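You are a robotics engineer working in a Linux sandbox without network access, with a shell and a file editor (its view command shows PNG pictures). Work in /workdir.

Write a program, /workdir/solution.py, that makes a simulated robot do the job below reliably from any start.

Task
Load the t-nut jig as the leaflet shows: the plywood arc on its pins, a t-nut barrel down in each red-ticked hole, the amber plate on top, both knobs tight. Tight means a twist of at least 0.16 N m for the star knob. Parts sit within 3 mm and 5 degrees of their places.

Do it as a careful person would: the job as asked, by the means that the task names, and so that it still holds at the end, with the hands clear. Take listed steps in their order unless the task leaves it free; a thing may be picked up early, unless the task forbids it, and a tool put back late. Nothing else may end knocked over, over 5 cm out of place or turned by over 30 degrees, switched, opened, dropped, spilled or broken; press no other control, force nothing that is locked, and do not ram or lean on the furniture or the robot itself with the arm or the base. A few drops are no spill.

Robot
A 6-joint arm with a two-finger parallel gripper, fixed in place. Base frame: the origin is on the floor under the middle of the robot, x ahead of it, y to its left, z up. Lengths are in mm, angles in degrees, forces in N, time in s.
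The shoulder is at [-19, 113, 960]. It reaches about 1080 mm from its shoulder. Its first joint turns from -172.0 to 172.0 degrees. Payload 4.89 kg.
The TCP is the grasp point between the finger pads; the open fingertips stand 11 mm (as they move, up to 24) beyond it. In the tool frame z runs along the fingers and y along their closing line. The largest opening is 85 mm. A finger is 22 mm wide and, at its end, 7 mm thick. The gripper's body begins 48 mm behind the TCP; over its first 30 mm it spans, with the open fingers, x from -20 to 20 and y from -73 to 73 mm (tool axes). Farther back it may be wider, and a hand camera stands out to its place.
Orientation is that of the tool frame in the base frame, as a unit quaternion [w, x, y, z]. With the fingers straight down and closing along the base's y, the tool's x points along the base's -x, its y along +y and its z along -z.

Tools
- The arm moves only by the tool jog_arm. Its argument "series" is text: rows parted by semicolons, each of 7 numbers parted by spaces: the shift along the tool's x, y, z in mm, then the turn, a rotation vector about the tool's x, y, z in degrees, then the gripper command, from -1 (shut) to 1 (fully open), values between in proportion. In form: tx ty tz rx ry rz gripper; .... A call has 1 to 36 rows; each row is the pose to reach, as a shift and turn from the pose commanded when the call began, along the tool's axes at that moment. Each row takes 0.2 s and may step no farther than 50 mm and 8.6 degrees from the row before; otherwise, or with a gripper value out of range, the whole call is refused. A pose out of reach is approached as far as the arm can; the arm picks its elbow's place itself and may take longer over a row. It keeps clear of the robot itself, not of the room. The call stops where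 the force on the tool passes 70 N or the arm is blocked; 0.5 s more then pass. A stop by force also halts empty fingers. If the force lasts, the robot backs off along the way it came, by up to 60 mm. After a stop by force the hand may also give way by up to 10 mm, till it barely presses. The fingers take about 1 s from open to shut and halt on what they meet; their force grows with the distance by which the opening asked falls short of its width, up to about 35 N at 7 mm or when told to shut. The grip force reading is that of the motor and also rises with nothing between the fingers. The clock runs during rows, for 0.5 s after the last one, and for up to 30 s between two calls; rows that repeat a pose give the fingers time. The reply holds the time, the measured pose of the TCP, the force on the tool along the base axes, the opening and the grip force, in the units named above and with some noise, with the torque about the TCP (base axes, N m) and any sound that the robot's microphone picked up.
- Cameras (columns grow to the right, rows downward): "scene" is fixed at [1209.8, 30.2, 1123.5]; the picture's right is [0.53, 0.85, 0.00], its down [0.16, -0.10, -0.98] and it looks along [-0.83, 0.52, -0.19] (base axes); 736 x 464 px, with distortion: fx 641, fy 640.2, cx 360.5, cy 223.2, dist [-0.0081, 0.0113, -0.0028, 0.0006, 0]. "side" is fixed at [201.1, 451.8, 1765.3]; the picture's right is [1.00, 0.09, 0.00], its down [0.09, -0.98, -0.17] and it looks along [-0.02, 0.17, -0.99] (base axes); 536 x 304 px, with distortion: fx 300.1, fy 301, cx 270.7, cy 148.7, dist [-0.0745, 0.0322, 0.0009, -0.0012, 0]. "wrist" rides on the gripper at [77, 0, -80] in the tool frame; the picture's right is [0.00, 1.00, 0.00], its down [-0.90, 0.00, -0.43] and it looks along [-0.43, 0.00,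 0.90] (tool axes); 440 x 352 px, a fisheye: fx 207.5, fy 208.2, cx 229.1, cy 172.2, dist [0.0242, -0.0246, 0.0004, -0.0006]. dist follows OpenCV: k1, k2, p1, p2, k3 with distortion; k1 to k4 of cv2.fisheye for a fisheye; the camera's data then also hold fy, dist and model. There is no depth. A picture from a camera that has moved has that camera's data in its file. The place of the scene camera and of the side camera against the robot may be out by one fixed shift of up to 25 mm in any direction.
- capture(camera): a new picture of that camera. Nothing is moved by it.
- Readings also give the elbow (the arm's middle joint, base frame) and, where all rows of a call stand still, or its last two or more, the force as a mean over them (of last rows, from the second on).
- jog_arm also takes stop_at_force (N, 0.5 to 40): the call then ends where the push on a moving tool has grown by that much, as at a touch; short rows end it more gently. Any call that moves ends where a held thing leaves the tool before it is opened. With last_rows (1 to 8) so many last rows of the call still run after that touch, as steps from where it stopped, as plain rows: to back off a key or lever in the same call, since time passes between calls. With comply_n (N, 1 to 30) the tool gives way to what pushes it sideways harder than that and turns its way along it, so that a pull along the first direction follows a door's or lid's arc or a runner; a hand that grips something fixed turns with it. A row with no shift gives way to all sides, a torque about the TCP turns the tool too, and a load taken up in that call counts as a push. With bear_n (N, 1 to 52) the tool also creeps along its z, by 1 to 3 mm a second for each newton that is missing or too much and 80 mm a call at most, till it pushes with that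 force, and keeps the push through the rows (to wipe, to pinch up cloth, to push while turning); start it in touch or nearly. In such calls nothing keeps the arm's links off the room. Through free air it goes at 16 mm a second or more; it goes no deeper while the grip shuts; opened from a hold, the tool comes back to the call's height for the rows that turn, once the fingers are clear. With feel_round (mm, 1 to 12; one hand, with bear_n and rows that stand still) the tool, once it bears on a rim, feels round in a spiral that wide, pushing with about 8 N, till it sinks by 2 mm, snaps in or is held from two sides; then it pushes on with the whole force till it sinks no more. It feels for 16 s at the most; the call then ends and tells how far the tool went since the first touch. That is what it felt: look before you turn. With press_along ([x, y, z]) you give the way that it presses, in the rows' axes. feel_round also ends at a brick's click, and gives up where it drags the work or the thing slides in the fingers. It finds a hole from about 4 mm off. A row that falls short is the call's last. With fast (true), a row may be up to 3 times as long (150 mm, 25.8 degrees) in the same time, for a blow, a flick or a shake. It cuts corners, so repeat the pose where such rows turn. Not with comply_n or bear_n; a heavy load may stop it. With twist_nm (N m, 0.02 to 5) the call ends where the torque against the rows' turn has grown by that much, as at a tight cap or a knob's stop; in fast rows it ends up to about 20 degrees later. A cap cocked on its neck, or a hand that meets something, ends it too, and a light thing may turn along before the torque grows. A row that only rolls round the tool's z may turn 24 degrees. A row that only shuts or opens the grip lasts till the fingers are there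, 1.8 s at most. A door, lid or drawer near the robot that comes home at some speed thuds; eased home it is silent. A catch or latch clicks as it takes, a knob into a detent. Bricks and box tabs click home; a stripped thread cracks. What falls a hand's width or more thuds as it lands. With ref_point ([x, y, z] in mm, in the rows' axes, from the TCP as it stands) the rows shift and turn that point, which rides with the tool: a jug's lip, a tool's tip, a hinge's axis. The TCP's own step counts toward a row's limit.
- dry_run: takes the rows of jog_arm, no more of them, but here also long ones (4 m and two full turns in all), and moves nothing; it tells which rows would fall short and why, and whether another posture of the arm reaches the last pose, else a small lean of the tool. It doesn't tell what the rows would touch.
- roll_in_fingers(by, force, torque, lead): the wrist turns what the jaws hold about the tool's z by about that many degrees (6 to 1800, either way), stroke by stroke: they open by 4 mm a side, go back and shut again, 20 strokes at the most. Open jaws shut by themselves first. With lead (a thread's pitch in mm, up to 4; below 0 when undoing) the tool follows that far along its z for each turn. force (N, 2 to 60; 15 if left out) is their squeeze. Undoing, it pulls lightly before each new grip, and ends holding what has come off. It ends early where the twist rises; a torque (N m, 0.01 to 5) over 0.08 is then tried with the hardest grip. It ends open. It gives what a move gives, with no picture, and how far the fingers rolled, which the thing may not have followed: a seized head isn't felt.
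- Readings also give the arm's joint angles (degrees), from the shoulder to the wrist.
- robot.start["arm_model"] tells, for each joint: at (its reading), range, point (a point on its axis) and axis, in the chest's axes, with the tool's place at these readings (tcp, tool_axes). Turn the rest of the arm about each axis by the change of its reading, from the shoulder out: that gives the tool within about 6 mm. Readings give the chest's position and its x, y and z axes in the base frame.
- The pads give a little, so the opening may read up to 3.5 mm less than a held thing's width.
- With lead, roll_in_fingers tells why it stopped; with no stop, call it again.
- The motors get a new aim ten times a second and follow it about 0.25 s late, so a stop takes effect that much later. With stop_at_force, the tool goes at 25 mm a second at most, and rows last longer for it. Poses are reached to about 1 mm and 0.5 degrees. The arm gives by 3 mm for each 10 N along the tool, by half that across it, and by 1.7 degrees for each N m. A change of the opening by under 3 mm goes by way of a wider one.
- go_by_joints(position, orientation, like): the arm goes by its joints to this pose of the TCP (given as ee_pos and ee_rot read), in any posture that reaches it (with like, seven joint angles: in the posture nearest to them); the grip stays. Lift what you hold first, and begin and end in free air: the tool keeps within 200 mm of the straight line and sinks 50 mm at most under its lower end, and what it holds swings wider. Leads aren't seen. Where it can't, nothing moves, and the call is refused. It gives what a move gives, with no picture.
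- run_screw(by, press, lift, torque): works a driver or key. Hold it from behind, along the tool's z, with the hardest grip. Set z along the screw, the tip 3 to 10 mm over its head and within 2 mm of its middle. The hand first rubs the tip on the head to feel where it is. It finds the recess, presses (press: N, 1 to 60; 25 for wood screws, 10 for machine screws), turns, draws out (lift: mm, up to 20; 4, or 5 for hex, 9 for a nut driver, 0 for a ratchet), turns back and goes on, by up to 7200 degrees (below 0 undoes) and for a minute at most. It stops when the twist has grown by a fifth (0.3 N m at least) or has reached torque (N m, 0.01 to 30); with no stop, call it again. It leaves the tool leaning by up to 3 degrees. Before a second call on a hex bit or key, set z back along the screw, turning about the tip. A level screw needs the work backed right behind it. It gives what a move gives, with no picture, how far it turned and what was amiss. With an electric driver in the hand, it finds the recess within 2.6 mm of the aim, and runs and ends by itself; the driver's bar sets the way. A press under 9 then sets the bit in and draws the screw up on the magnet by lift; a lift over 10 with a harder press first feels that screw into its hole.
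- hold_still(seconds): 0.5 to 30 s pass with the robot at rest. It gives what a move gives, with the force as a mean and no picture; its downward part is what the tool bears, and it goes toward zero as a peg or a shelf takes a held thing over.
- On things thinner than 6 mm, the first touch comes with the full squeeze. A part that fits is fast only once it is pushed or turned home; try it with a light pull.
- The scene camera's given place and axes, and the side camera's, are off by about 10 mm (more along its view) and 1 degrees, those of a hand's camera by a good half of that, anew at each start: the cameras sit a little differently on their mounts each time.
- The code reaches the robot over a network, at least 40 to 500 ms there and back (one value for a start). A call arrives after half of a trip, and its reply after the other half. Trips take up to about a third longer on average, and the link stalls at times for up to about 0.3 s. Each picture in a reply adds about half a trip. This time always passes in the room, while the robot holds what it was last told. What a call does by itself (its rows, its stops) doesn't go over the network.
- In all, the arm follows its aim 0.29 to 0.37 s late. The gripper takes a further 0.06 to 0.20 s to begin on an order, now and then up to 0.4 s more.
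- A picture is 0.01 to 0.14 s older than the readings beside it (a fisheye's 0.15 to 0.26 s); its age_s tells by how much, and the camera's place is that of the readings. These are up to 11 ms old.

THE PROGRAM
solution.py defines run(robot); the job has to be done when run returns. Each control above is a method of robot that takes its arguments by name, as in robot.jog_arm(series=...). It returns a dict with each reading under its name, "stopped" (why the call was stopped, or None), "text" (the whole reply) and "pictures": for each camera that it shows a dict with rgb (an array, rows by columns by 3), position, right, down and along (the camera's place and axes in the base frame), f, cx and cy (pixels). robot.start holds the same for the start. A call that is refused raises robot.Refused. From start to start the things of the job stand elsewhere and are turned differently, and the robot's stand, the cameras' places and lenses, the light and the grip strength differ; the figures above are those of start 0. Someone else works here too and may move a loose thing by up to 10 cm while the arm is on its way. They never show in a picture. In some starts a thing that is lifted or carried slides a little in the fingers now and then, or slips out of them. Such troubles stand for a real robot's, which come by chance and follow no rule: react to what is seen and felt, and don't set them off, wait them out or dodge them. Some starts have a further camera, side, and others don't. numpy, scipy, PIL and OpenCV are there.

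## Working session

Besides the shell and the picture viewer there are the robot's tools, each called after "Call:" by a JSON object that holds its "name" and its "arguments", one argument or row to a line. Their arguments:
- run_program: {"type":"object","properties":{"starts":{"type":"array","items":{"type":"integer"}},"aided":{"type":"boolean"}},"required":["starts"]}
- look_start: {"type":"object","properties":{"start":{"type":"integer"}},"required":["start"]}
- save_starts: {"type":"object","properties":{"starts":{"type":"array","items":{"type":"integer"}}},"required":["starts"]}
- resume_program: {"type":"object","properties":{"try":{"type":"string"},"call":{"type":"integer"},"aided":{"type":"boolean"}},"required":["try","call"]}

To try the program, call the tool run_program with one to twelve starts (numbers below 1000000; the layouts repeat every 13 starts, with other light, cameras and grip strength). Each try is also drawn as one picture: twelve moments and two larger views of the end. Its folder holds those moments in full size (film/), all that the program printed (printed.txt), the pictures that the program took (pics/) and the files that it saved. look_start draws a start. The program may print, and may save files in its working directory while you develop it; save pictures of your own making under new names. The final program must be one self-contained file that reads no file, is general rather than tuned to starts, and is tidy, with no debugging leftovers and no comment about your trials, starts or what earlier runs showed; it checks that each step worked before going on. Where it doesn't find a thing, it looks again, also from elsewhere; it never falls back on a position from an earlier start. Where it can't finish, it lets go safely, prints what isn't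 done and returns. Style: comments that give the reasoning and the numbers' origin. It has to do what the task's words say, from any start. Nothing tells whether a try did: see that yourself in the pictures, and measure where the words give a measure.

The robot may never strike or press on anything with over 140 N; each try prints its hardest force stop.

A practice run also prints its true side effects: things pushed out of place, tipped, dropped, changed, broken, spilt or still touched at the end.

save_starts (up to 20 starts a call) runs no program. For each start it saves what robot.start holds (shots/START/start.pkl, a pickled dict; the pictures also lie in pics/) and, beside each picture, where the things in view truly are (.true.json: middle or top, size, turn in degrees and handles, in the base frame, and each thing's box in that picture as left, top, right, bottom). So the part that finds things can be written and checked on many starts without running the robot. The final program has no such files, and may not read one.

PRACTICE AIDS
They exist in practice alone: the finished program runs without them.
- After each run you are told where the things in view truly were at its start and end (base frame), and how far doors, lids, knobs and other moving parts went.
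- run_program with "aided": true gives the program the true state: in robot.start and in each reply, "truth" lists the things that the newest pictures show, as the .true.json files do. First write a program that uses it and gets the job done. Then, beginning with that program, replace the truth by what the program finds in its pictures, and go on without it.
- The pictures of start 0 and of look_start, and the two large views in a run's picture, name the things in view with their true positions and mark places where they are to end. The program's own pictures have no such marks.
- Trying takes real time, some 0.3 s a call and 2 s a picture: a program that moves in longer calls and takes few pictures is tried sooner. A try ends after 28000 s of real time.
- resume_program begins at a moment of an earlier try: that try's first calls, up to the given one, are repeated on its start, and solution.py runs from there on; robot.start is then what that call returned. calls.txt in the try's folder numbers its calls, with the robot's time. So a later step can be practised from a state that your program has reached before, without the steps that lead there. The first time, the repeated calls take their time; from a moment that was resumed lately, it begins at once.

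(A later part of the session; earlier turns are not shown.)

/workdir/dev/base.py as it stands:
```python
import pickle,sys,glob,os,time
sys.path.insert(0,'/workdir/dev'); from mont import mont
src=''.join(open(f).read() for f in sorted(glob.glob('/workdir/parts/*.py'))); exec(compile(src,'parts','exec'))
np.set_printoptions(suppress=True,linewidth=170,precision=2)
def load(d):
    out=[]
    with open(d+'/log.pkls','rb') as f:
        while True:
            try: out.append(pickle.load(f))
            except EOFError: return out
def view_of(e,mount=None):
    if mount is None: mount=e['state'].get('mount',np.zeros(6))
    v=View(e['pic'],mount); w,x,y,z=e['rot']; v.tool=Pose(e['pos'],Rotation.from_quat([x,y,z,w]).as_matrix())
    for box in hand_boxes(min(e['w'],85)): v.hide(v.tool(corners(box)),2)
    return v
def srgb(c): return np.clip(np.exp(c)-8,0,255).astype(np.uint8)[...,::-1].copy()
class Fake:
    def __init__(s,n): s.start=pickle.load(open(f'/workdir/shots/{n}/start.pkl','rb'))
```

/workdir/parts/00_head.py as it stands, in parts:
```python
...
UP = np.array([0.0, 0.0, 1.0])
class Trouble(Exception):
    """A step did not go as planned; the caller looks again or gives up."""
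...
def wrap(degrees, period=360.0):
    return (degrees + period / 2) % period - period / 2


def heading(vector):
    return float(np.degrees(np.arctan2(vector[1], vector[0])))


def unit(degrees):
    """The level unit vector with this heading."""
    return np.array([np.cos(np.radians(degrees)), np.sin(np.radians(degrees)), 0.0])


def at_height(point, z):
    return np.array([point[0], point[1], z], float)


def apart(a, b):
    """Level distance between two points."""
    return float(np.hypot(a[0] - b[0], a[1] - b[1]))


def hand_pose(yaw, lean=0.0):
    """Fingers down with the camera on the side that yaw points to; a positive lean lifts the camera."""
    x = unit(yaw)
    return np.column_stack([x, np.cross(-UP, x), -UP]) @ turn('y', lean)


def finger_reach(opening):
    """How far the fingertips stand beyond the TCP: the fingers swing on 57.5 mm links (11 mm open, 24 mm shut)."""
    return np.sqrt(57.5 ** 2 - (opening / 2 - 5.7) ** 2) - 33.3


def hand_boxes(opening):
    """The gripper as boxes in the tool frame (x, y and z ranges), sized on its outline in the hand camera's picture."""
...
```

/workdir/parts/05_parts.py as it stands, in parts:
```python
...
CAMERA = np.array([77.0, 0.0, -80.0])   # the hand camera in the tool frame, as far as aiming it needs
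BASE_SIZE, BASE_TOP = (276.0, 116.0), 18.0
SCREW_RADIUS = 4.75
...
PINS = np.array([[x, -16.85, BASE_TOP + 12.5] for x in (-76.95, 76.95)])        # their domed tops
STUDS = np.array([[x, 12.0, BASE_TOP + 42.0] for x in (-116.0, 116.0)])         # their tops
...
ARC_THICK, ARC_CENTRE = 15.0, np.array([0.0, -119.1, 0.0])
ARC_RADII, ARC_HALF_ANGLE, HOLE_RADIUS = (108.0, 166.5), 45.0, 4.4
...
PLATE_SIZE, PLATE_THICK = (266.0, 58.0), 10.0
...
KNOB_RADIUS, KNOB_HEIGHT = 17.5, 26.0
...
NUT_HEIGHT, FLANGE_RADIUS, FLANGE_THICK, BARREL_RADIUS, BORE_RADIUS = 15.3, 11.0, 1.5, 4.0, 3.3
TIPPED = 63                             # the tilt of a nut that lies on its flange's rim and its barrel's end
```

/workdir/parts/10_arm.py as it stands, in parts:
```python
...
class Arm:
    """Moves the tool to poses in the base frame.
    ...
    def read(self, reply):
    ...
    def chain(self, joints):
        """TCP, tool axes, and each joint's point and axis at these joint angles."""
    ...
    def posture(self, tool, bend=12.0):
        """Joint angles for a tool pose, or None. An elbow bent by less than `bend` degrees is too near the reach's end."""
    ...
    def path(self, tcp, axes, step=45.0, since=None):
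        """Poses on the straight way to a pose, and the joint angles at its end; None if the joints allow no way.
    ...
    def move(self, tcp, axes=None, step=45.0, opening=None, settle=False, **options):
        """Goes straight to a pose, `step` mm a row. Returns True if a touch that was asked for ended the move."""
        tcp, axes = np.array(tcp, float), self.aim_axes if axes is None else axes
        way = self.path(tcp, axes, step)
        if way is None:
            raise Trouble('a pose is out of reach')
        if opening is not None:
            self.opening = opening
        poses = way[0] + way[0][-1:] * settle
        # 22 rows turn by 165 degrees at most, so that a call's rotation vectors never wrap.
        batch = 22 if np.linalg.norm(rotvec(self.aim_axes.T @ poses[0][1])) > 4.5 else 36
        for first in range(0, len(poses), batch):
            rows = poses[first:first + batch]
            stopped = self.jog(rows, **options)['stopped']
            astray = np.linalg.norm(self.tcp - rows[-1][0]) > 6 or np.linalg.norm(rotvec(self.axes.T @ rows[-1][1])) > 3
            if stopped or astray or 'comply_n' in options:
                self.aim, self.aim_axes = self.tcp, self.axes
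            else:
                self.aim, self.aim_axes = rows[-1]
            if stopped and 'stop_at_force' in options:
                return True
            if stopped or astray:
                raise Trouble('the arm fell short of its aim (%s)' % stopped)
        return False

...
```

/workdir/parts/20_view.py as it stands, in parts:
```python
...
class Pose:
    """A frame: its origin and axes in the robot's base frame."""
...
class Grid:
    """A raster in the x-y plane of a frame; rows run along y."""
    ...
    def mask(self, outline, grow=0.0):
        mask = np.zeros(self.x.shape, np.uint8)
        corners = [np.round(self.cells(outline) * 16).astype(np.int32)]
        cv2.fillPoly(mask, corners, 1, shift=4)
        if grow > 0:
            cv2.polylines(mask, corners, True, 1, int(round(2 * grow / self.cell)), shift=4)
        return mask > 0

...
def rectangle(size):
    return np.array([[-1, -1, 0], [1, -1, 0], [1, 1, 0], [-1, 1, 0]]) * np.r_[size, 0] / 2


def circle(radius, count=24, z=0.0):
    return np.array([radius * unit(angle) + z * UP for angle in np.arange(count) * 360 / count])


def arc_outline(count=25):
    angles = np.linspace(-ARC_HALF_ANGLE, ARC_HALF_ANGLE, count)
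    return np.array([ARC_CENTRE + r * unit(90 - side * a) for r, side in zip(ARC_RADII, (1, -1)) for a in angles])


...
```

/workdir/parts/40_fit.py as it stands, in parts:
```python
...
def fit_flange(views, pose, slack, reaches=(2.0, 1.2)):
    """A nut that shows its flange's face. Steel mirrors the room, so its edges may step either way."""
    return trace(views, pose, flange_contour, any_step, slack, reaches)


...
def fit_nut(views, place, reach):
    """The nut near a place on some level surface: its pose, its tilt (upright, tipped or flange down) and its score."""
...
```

View /workdir/v/sv.png

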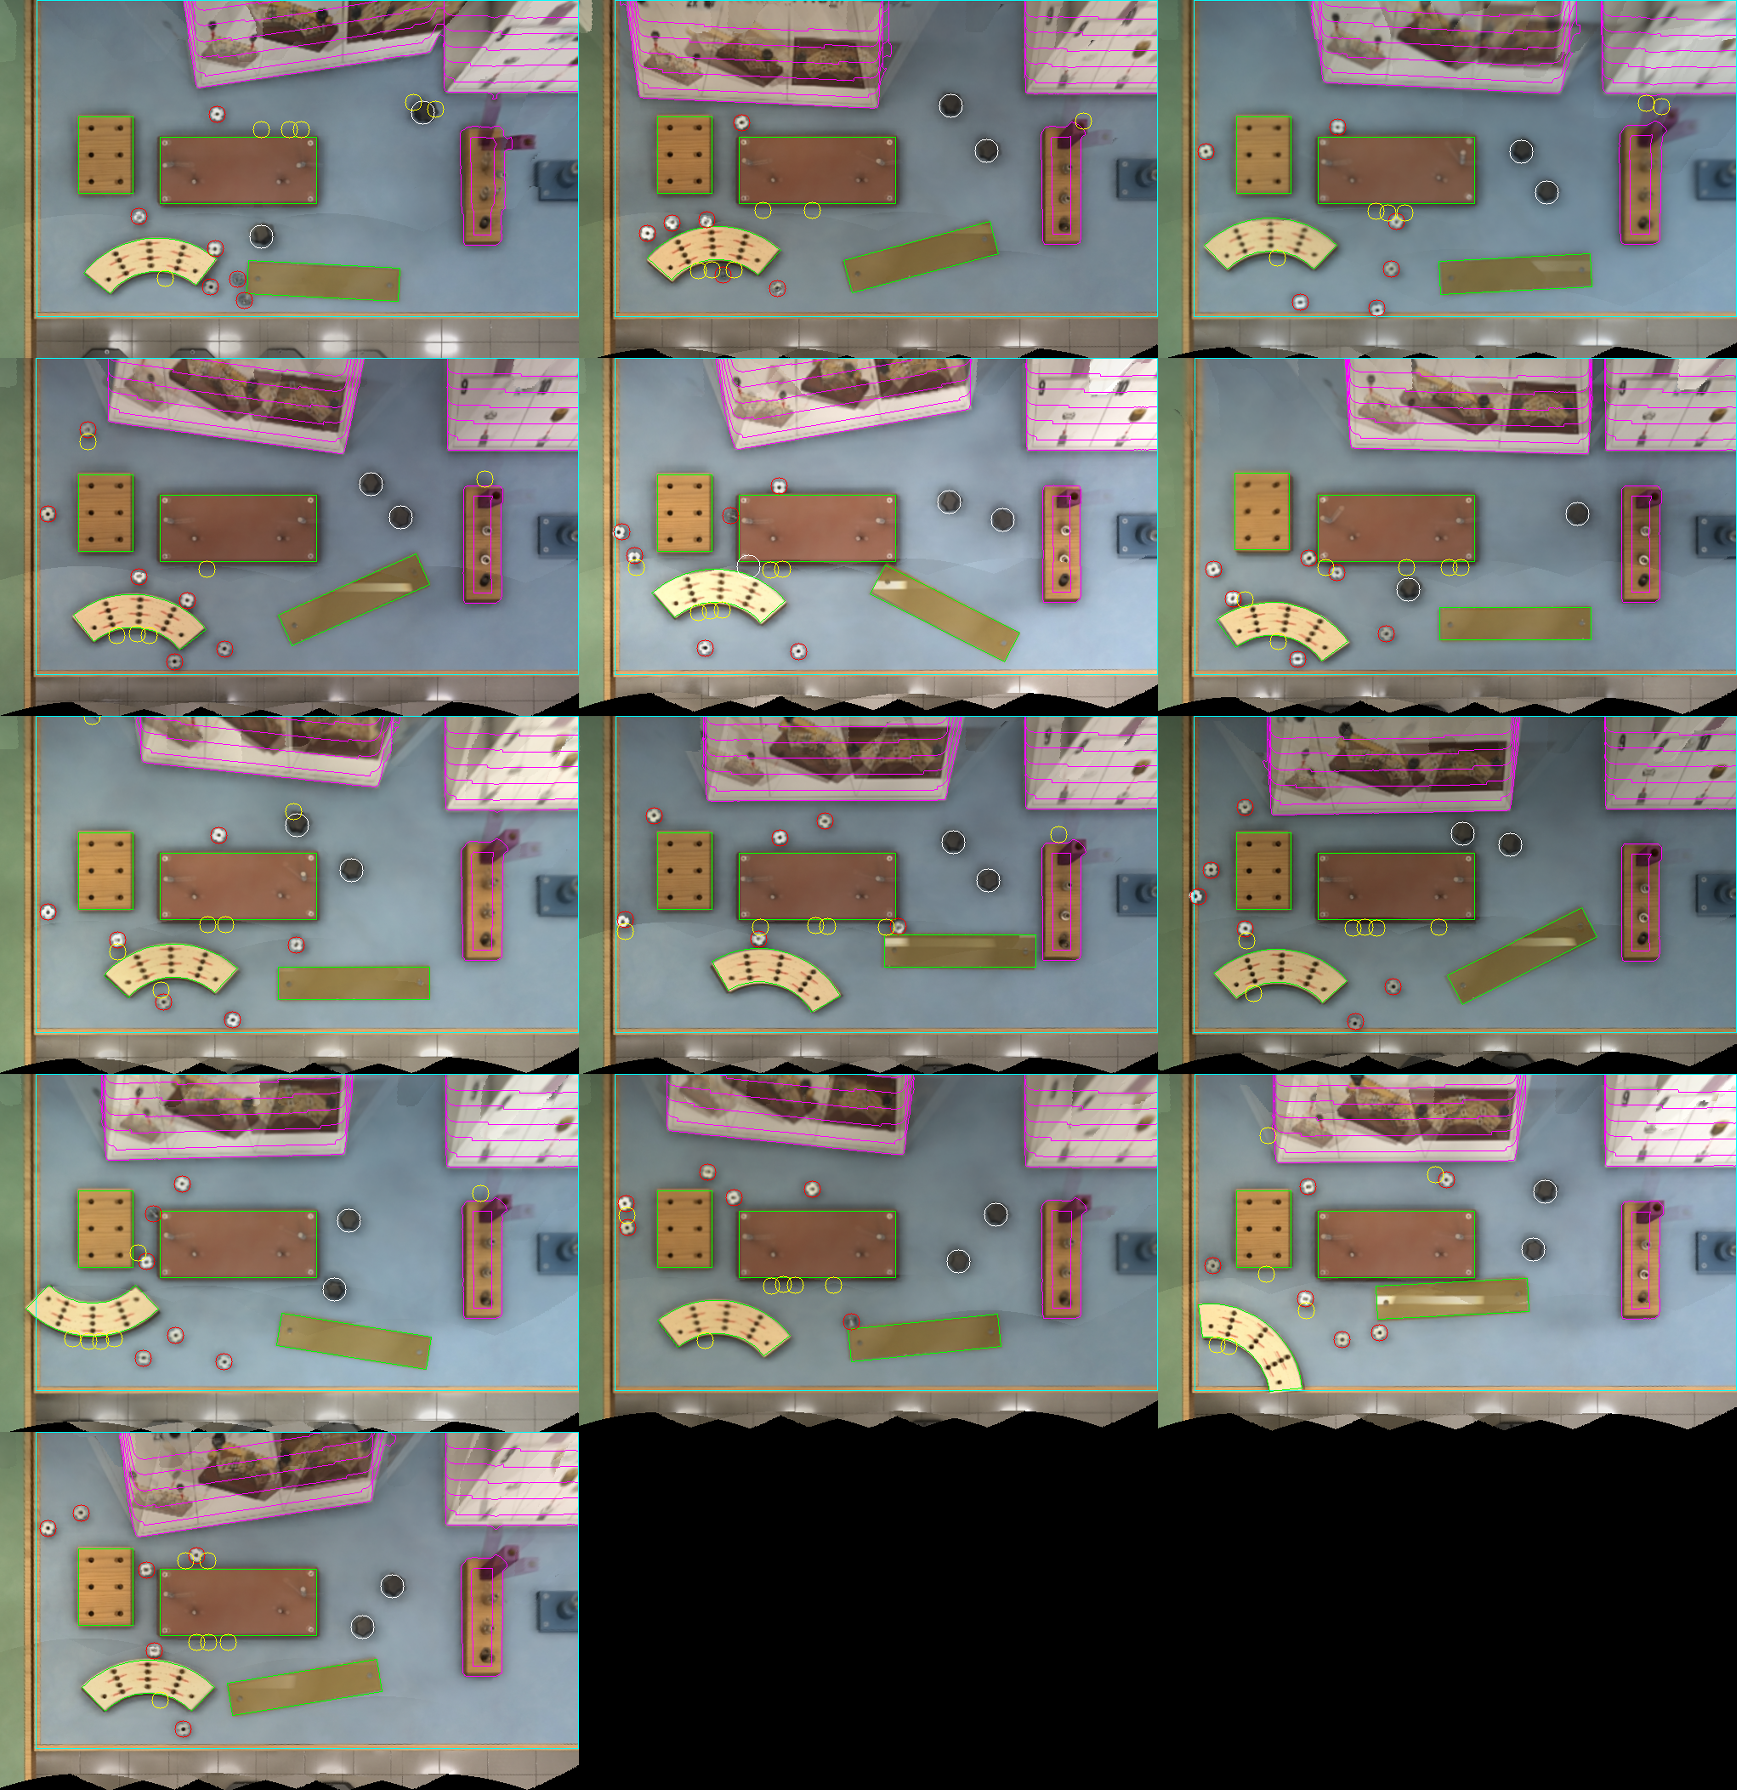

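```bash
cd /workdir; python3 - <<'E'
exec(open('/workdir/dev/base.py').read())
a=Arm(Fake(0)); 
for k,v in a.model.items(): print(k,v.tolist())
t,ax,P,D=a.chain(a.joints); print(t); print(P); print(D)
E
grep -h "stopped in row" runs/0{07,08,09,10}_start0/*.txt | cut -c1-300 | sort | uniq | head -20; ls runs/010_start0; tail -30 runs/010_start0/printed.txt | cut -c1-420
```

```text
at [34.92, 2.48, 0.0, 105.24, 107.71, 90.0, 34.9]
range [[-170.0, 170.0], [-95.0, 112.0], [0.0, 0.0], [2.0, 164.0], [-66.0, 273.0], [-170.0, 170.0], [-175.0, 175.0]]
point [[60.0, 0.0, 0.0], [-19.0, 113.2, 0.0], [-19.0, 113.2, 0.0], [71.0, 16.2, 424.6], [377.2, 230.0, 305.3], [304.5, 334.1, 305.3], [386.5, 391.4, 205.3]]
axis [[0.0, 0.0, 1.0], [-0.5724, 0.82, 0.0], [0.0, 0.0, 0.0], [-0.5724, 0.82, 0.0], [0.5724, -0.82, 0.0], [-0.82, -0.5724, 0.0], [-0.0001, 0.0, -1.0]]
slides [0.0, 0.0, 0.0, 0.0, 0.0, 0.0, 0.0]
tcp [386.5, 391.4, 63.3]
tool_axes [[-1.0, -0.0003, 0.0001], [-0.0003, 1.0, 0.0], [-0.0001, 0.0, -1.0]]
[ 386.93  391.42 1023.44]
[[  60.1     0.    960.  ]
 [ -18.86  113.23  960.  ]
 [ -18.86  113.23  960.  ]
 [  71.23   16.28 1384.59]
 [ 377.54  230.   1265.42]
 [ 304.87  334.12 1265.42]
 [ 386.91  391.4  1165.44]]
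[[ 0.    0.    1.  ]
 [-0.57  0.82  0.  ]
 [ 0.    0.    0.  ]
 [-0.57  0.82 -0.  ]
 [ 0.57 -0.82  0.  ]
 [-0.82 -0.57 -0.  ]
 [ 0.    0.   -1.  ]]
down [148.5 781.7 795.3] F [-0.7, -0.1, -1.1] [0.07, -0.01, 0.0] w 62.8 34.2 t 21.8 stopped in row 6: the force on the tool changed by as much a []
down [149.8 772.9 805.4] F [-0.2, -0.5, 1.7] [0.03, 0.04, -0.01] w 57.9 33.0 t 142.3 stopped in row 14: the force on the tool changed by as much  []
down [149.8 799.4 810.3] F [-0.1, 0.4, 1.2] [0.01, 0.01, 0.01] w 21.6 34.4 t 43.5 stopped in row 6: the force on the tool changed by as much a []
down [150.1 798.8 801.3] F [0.0, 0.2, 2.0] [0.01, 0.0, -0.01] w 21.6 34.9 t 55.4 stopped in row 10: the force on the tool changed by as much  []
down [150.2 779.9 790.9] F [1.1, -0.3, 0.4] [-0.04, -0.09, 0.07] w 62.3 34.3 t 28.1 stopped in row 7: the force on the tool changed by as much a []
down [150.4 773.3 801.1] F [-0.1, 0.1, 1.9] [-0.01, 0.05, 0.0] w 21.3 34.6 t 81.0 stopped in row 10: the force on the tool changed by as much  []
down [150.8 775.1 815.3] F [0.7, -0.3, 1.9] [-0.02, -0.03, 0.0] w 21.4 34.8 t 62.8 stopped in row 5: the force on the tool changed by as much a []
down [265.8 771.9 833.1] F [-1.3, 1.0, 0.8] [-0.01, 0.03, -0.01] w 35.0 33.9 t 137.0 stopped in row 9: the force on the tool changed by as much as was asked; the commanded pose now lies on the row's line, as far along as the tool got []
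down [266.1 773.  836.9] F [-0.8, -0.1, 1.0] [-0.02, 0.02, 0.01] w 34.8 34.6 t 170.5 stopped in row 7: the force on the tool changed by as much a []
calls.txt
film
film.png
log.pkl
pics
printed.txt
solution.py
   fine [ 0.7  -0.18 -1.1 ] [-0.23  0.34  0.  ] | [0.   0.52 0.3 ] [ 0.   -0.23  0.  ] | [ 0.   -0.78  0.4 ] [0.46 0.11 0.  ] | [ 0.5   0.02 -0.4 ] [ 0.   -0.23  0.  ]
    true 18 plate over [151.0, 773.0, 805.0] -180.0 0
down [149.8 772.9 805.4] F [-0.2, -0.5, 1.7] [0.03, 0.04, -0.01] w 57.9 33.0 t 142.3 stopped in row 14: the force on the tool changed by as much  []
    true 19 plate down [150.0, 773.0, 786.0] -180.0 0
    true 20 plate left [150.0, 772.0, 786.0] 180.0 2
   fine [ 0.   0.7 -2.8] [-0.26  0.02 -0.03] | [-0.4  0.   0. ] [ 0.3  -0.12 -0.03] | [-0.3  0.1  0.1] [-0.26  0.02 -0.03] | [ 0.9 -0.3  0.1] [ 0.15 -0.06 -0.03]
grip [192.8 644.7 777.2] F [-0.1, 0.6, -0.4] [0.0, -0.01, -0.02] w 34.8 34.9 t 158.3  []
    true 21 knob lift [192.0, 646.0, 856.0] 15.0 0
   fine [-0.8   1.82 -1.3 ] [0.16 0.   0.08] | [-0.1  -0.08  0.5 ] [-0.49  0.16  0.16] | [ 0.2  -0.18 -0.3 ] [0.16 0.   0.16] | [ 0.1  -0.08 -0.2 ] [ 0.16  0.   -0.32]
    true 22 knob over [266.0, 773.0, 815.0] 60.0 0
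down [266.1 773.  836.9] F [-0.8, -0.1, 1.0] [-0.02, 0.02, 0.01] w 34.8 34.6 t 170.5 stopped in row 7: the force on the tool changed by as much a []
    true 23 knob down [266.0, 773.0, 812.0] 60.0 0
real 199.42983317375183
rolled [266.  773.4 834. ] F [0.3, -1.0, -0.1] [0.04, -0.03, 0.0] w 51.6 0.0 t 240.3  []
]
fingers rolled: 1080.0
strokes: 7
    true 24 knob rolled [266.0, 773.0, 809.0] 60.0 0
rolled [266.3 773.1 831.9] F [0.2, -0.8, 0.4] [-0.01, 0.0, -0.05] w 51.6 0.1 t 308.4  []
]
fingers rolled: 900.0
strokes: 6
    true 25 knob rolled [266.0, 773.0, 805.0] -120.0 0
rolled [266.2 772.8 832. ] F [-0.3, -0.8, -0.5] [0.0, -0.02, 0.03] w 51.6 0.0 t 353.8 the twist at the wrist rose to the torque asked for []
]
fingers rolled: 181.0
strokes: 5
stopped: the twist at the wrist rose to the torque asked for
    true 26 knob rolled [266.0, 773.0, 805.0] 62.0 0
real 365.9865074157715
```

```bash
cd /workdir; cat > parts/55_things.py <<'E'


# ------------------------------------------------------------------------------------------------ the parts

def slab_points(outline, top):
    """Points on a slab: 5 mm apart on its top and 2.5 mm along its rims."""
    low, high = outline.min(axis=0), outline.max(axis=0)
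    grid = Grid(Pose([0, 0, 0]), (low[0], high[0]), (low[1], high[1]), 5.0)
    inside = grid.points(top)[ndimage.binary_erosion(grid.mask(outline))]
    sides = zip(outline, np.roll(outline, 1, axis=0))
    rim = np.vstack([np.linspace(a, b, int(apart(a, b) / 2.5) + 1, endpoint=False) for a, b in sides])
    return np.vstack([inside, rim, rim + top * UP])


class Part:
    """A part of the kit, and the pose at which it was last seen.

    Each kind has a `shape` (points on it), the `width` that the fingers read on it, the `sights` to aim the camera at,
    and its `entry`: how far above its seat it first meets the pins, hole or studs."""

    tilt = 0

    def __init__(self, pose):
        self.pose = pose

    @property
    def points(self):
        return self.pose(self.shape)

    @property
    def middle(self):
        return self.pose((self.shape.min(axis=0) + self.shape.max(axis=0)) / 2)

    def pinch(self, point, axes, depth, aside=0.0):
        """The tool pose that has this point of the part between the pads, `depth` mm from the fingertips."""
        return Pose(self.pose(point) - axes @ [aside, 0, finger_reach(self.width) - depth], axes)

    def locate(self, views):
        """Measures a part that lies flat near its pose. Returns whether it is there."""
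        self.pose, share = self.fit(views, self.pose, (20, 20, 0.2, 0.1, 0.1, 20), (8.0, 3.0, 1.5))
        return share > self.least_share

    def strayed(self, views, pose, slack):
        """The pose that the pictures show near this one and how far (mm) it differs anywhere; None if they show none."""
        found, share = self.fit(views, pose, slack, (4.0, 2.0, 1.5))
        if share < self.least_share:
            return None, np.inf
        return found, self.difference(found, pose)

    def difference(self, a, b):
        return float(np.linalg.norm(a(self.shape) - b(self.shape), axis=1).max())


class Round(Part):
    """A part whose turn about its own axis does not matter."""

    def difference(self, a, b):
        axis = np.outer([0, self.shape[:, 2].max()], UP)
        return float(np.linalg.norm(a(axis) - b(axis), axis=1).max())


class Arc(Part):
    name, width, entry, least_share = 'plywood arc', 62.0, 12.0, 0.6
    shape, sights, turns = slab_points(arc_outline(), ARC_THICK), [(-45, 5, ARC_THICK), (45, 5, ARC_THICK)], [0]
    fit = staticmethod(fit_arc)

    def grasps(self):
        """Across the arc, near its middle, as (penalty, tool pose, opening)."""
        for angle, flip, margin in itertools.product(range(-30, 31, 5), (0, 180), (13, 7)):
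            point = ARC_CENTRE + np.mean(ARC_RADII) * unit(90 - angle) + ARC_THICK / 2 * UP
            yield abs(angle) / 10 + (13 - margin) / 3, self.pinch(point, hand_pose(self.pose.yaw - angle + flip), 4.5), self.width + margin


class Plate(Part):
    name, width, entry, least_share = 'amber plate', 58.0, 18.5, 0.45
    shape, sights, turns = slab_points(rectangle(PLATE_SIZE), PLATE_THICK), [(-90, 0, PLATE_THICK), (90, 0, PLATE_THICK)], [0, 180]
    fit = staticmethod(fit_plate)

    def grasps(self):
        """Across the plate, 30 mm toward the camera's side: from there the camera sees its end."""
        for along, flip, margin in itertools.product(range(-60, 81, 10), (0, 180), (13, 7)):
            point = along * unit(flip) + PLATE_THICK / 2 * UP
            yield abs(along - 30) / 20 + (13 - margin) / 3, self.pinch(point, hand_pose(self.pose.yaw + flip), 3.0), self.width + margin


class Knob(Round):
    name, width, entry, least_share = 'star knob', 35.0, 0.0, 0.4
    shape = np.vstack([circle(r, int(2 * r), z) for r, z in [(KNOB_RADIUS, KNOB_HEIGHT), (11, KNOB_HEIGHT), (5, KNOB_HEIGHT), (KNOB_RADIUS, 13), (8, 0)]])
    sights, turns = [(0, 0, KNOB_HEIGHT)] * 2, range(0, 360, 15)
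    fit = staticmethod(fit_knob)

    def grasps(self):
        """On the head. A leaning hand reaches farther, but must set the knob down and take it again to turn it."""
        for yaw, lean, margin in itertools.product(range(0, 360, 15), range(-40, 41, 10), (14, 8)):
            tool = self.pinch((0, 0, KNOB_HEIGHT - 6.5), hand_pose(yaw, lean), 6.0)
            yield 8 * (lean != 0) + abs(lean) / 10 + (14 - margin) / 3, tool, self.width + margin


class Nut(Round):
    name, entry, least_share = 't-nut', 6.7, 0.3
    shape = np.vstack([circle(r, int(2.5 * r), z) for r, z in [(FLANGE_RADIUS, NUT_HEIGHT), (5, NUT_HEIGHT), (BARREL_RADIUS, 0)]])
    sights, turns = [(0, 0, NUT_HEIGHT / 2)] * 3, range(0, 360, 15)
    fit = staticmethod(fit_flange)

    @property
    def width(self):
        return 2 * BARREL_RADIUS if self.tilt == 180 else 2 * FLANGE_RADIUS

    def locate(self, views):
        self.pose, self.tilt, self.score = fit_nut(views, at_height(self.middle, self.ground), 9.0)
        if self.tilt == 0:
            self.pose = fit_flange(views, self.pose, (2, 2, 0.2, 0.1, 0.1, 0.1))[0]
        return self.score > 14

    def grasps(self):
        """Across the flange; a nut that stands on its flange is taken by the barrel. The hand rights a nut by changing
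        its lean, so it starts from one that leaves room for that."""
        yaws = heading(self.pose.axes[:, 2]) + np.array([0, 180]) if self.tilt == TIPPED else range(0, 360, 15)
        point = (0, 0, 3.0) if self.tilt == 180 else (0, 0, NUT_HEIGHT - FLANGE_THICK / 2)
        for yaw, lean, margin, aside in itertools.product(yaws, range(-30, 41, 10), (10, 6, 4), (0, -4, 4)):
            tool = self.pinch(point, hand_pose(yaw, lean), 3.0 if self.tilt == 180 else 4.5, aside)
            needed = upright_lean(tool.axes.T @ self.pose.axes[:, 2])
            penalty = 6 * (abs(needed) > 5) + abs(needed) / 20 + abs(needed - np.clip(needed, *LEANS)) / 3
            yield penalty + abs(lean) / 20 + (10 - margin) / 3 + abs(aside) / 2, tool, self.width + margin


def upright_lean(axis):
    """The hand's lean at which a held part stands upright; `axis` is the part's z in the tool frame."""
    return float(np.degrees(np.arctan2(axis[0], -axis[2])))
E
cat > parts/60_space.py <<'E'


# ------------------------------------------------------------------------------------------------ keeping clear

def raised(pose, height):
    return Pose(pose.origin + height * UP, pose.axes)


class Space:
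    """What the hand must keep clear of, as points on it, and the ways that do."""

    def __init__(self, arm, jig):
        self.arm, self.floor = arm, jig.origin[2]
        posts = [top - k * UP + circle(4, 6) for top in np.vstack([PINS, STUDS]) for k in np.arange(0, top[2] - BASE_TOP, 6)]
        self.fixed = jig(np.vstack([slab_points(rectangle(BASE_SIZE), BASE_TOP)] + posts))
        self.others = np.zeros((0, 3))      # the things that are no part of the job
        self.parts = []                     # loose or seated, but not in the hand
        self.load = None                    # what the hand holds, as a box in the tool frame

    def points(self, but=None):
        return np.vstack([self.fixed, self.others] + [part.points for part in self.parts if part is not but])

    def room(self, points, tool, opening, load=None):
        """The smallest gap between the hand and these points or the bench, in mm, up to 20.

        The bench counts as 6 mm farther off than it is, because heights are known far better than outlines."""
        boxes = np.array(hand_boxes(opening) + HAND_REAR + ([] if load is None else [load]), float)
        middles, halves = boxes.mean(axis=2), np.ptp(boxes, axis=2) / 2
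        lowest = (tool(middles)[:, 2] - halves @ np.abs(tool.axes[2])).min()
        local = tool.local(points[points[:, 2] > lowest - 20])
        local = local[np.all((local > boxes[..., 0].min(axis=0) - 20) & (local < boxes[..., 1].max(axis=0) + 20), axis=1)]
        gaps = np.abs(local[:, None] - middles) - halves
        distances = np.linalg.norm(np.maximum(gaps, 0), axis=2) + np.minimum(gaps.max(axis=2), 0)
        return min(distances.min(initial=20.0), lowest - self.floor + 6)

    def reaches(self, points, tool):
        """Whether the arm has a posture for this pose that keeps its wrist joints (about 70 mm round) clear."""
        joints = self.arm.posture(tool)
        if joints is None:
            return False
        wrist = self.arm.chain(joints)[2][4:6]
        wrist = np.vstack([wrist, tool([0, 0, -WRIST_BEHIND])])
        return wrist[:, 2].min() > self.floor + 80 and np.linalg.norm(points[:, None] - wrist, axis=2).min() > 80

    def choose(self, options, but=None, least=0.7, wanted=5.0, rises=(0, 10, 20, HOVER)):
        """The best of (penalty, tool pose, opening) options that the hand can come straight down to.

        Each mm of room that an option lacks adds 2 to its penalty. Turning the camera from the robot's side, toward
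        the wrist's stop and the leaflets, adds up to 1."""
        points, best = self.points(but), (np.inf, None, None)
        options = [(penalty + abs(wrap(heading(-tool.axes[:, 1]) - 90 - heading(tool.origin))) / 180, tool, opening)
                   for penalty, tool, opening in options]
        for penalty, tool, opening in sorted(options, key=lambda option: option[0]):
            if penalty >= best[0]:
                break
            needed = max(least, wanted - (best[0] - penalty) / 2)
            rooms = (self.room(points, raised(tool, rise), opening) for rise in rises)
            rooms = list(itertools.takewhile(lambda room: room > needed, rooms))
            if len(rooms) == len(rises) and self.reaches(points, tool) and self.arm.posture(raised(tool, rises[-1])) is not None:
                best = (penalty + 2 * max(0.0, wanted - min(rooms)), tool, opening)
        if best[1] is None:
            raise Trouble('the hand has no room or no reach there')
        return best[1:]

    def travel(self, goal, opening=None):
        """Takes the hand to a pose: up, across and down, no higher than keeps it and its load 12 mm clear.
        Near the end of its reach, the arm can only rise by drawing in."""
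        arm, points = self.arm, self.points()
        start = Pose(arm.aim, arm.aim_axes)
        widths = [min(arm.width, 85.0)] * 3 if opening is None else [min(arm.width, 85.0), max(min(arm.width, 85.0), opening), opening]
        spares = [min(12.0, self.room(points, start, widths[0], self.load)) - 1, 12.0,
                  min(12.0, self.room(points, goal, widths[2], self.load)) - 1]
        for rise, inward in itertools.product((0, 25, 50, 85, 130, 200), (0, 50, 130)):
            height = max(start.origin[2], goal.origin[2]) + rise
            stops = [Pose(at_height(end.origin, height) - min(inward, max(0, apart(end.origin, arm.chest) - 800)) * unit(heading(end.origin)), end.axes)
                     for end in (start, goal)] + [goal]
            if self.passable(points, stops, widths, spares):
                break
        else:
            raise Trouble('the hand has no clear way there')
        for leg, stop in enumerate(stops):
            if leg == 1 or np.linalg.norm(stop.origin - arm.aim) > 2:
                arm.move(stop.origin, stop.axes, 45.0 if leg == 1 else 25.0, opening if leg == 1 else None)

    def passable(self, points, stops, widths, spares):
        arm = self.arm
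        since = (arm.aim, arm.aim_axes, arm.joints)
        for stop, width, spare in zip(stops, widths, spares):
            way = arm.path(stop.origin, stop.axes, 15.0, since)
            if way is None or any(self.room(points, Pose(*pose), width, self.load) < spare for pose in way[0]):
                return False
            since = (stop.origin, stop.axes, way[1])
        return True
E
python3 - <<'E'
import re
p='/workdir/parts/05_parts.py'; s=open(p).read()
s=s.replace("""BASE_SIZE, BASE_TOP =""","""HAND_REAR = [((60, 96), (-20, 20), (-112, -64)),       # the camera,
             ((30, 80), (-14, 14), (-135, -95)),       # its stalk
             ((-47, 47), (-47, 47), (-290, -130))]     # and the wrist, as boxes in the tool frame
WRIST_BEHIND = 242.0                    # from the TCP to where the last two joints' axes cross
LEANS = (-40.0, 66.0)                   # beyond these, the camera or the wrist would meet the bench
HOVER = 30.0                            # this far above a grasp, the fingertips clear any loose part
BASE_SIZE, BASE_TOP =""")
open(p,'w').write(s)
p='/workdir/parts/10_arm.py'; s=open(p).read()
s=s.replace("""            if stopped and 'stop_at_force' in options:
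                return True""","""            if stopped and 'stop_at_force' in options and 'as was asked' in stopped:
                return True""")
open(p,'w').write(s)
E
grep -h "stopped" runs/0*/printed.txt | sed 's/.*stopped/stopped/' | cut -c1-200 | sed 's/row [0-9]*/row N/' | sort | uniq -c
```

```text
      3 stopped in row N: the force on the tool changed by as much  []
      5 stopped in row N: the force on the tool changed by as much a []
      8 stopped in row N: the force on the tool changed by as much as was asked; the commanded pose now lies on the row's line, as far along as the tool got
      1 stopped in row N: the force on the tool changed by as much as was asked; the commanded pose now lies on the row's line, as far along as the tool got []
      1 stopped', 'text', 't', 'ee_pos', 'ee_rot', 'contact_force', 'ft_torque', 'gripper_width', 'finger_force', 'joint angles', 'elbow', "joints allow a turn about the tool's z of", 'chest position', 'chest
      1 stopped', 'text', 'taken', 'truth', 'pictures'] 3.071946382522583
      1 stopped)
      1 stopped: the twist at the wrist rose to the torque asked for
```

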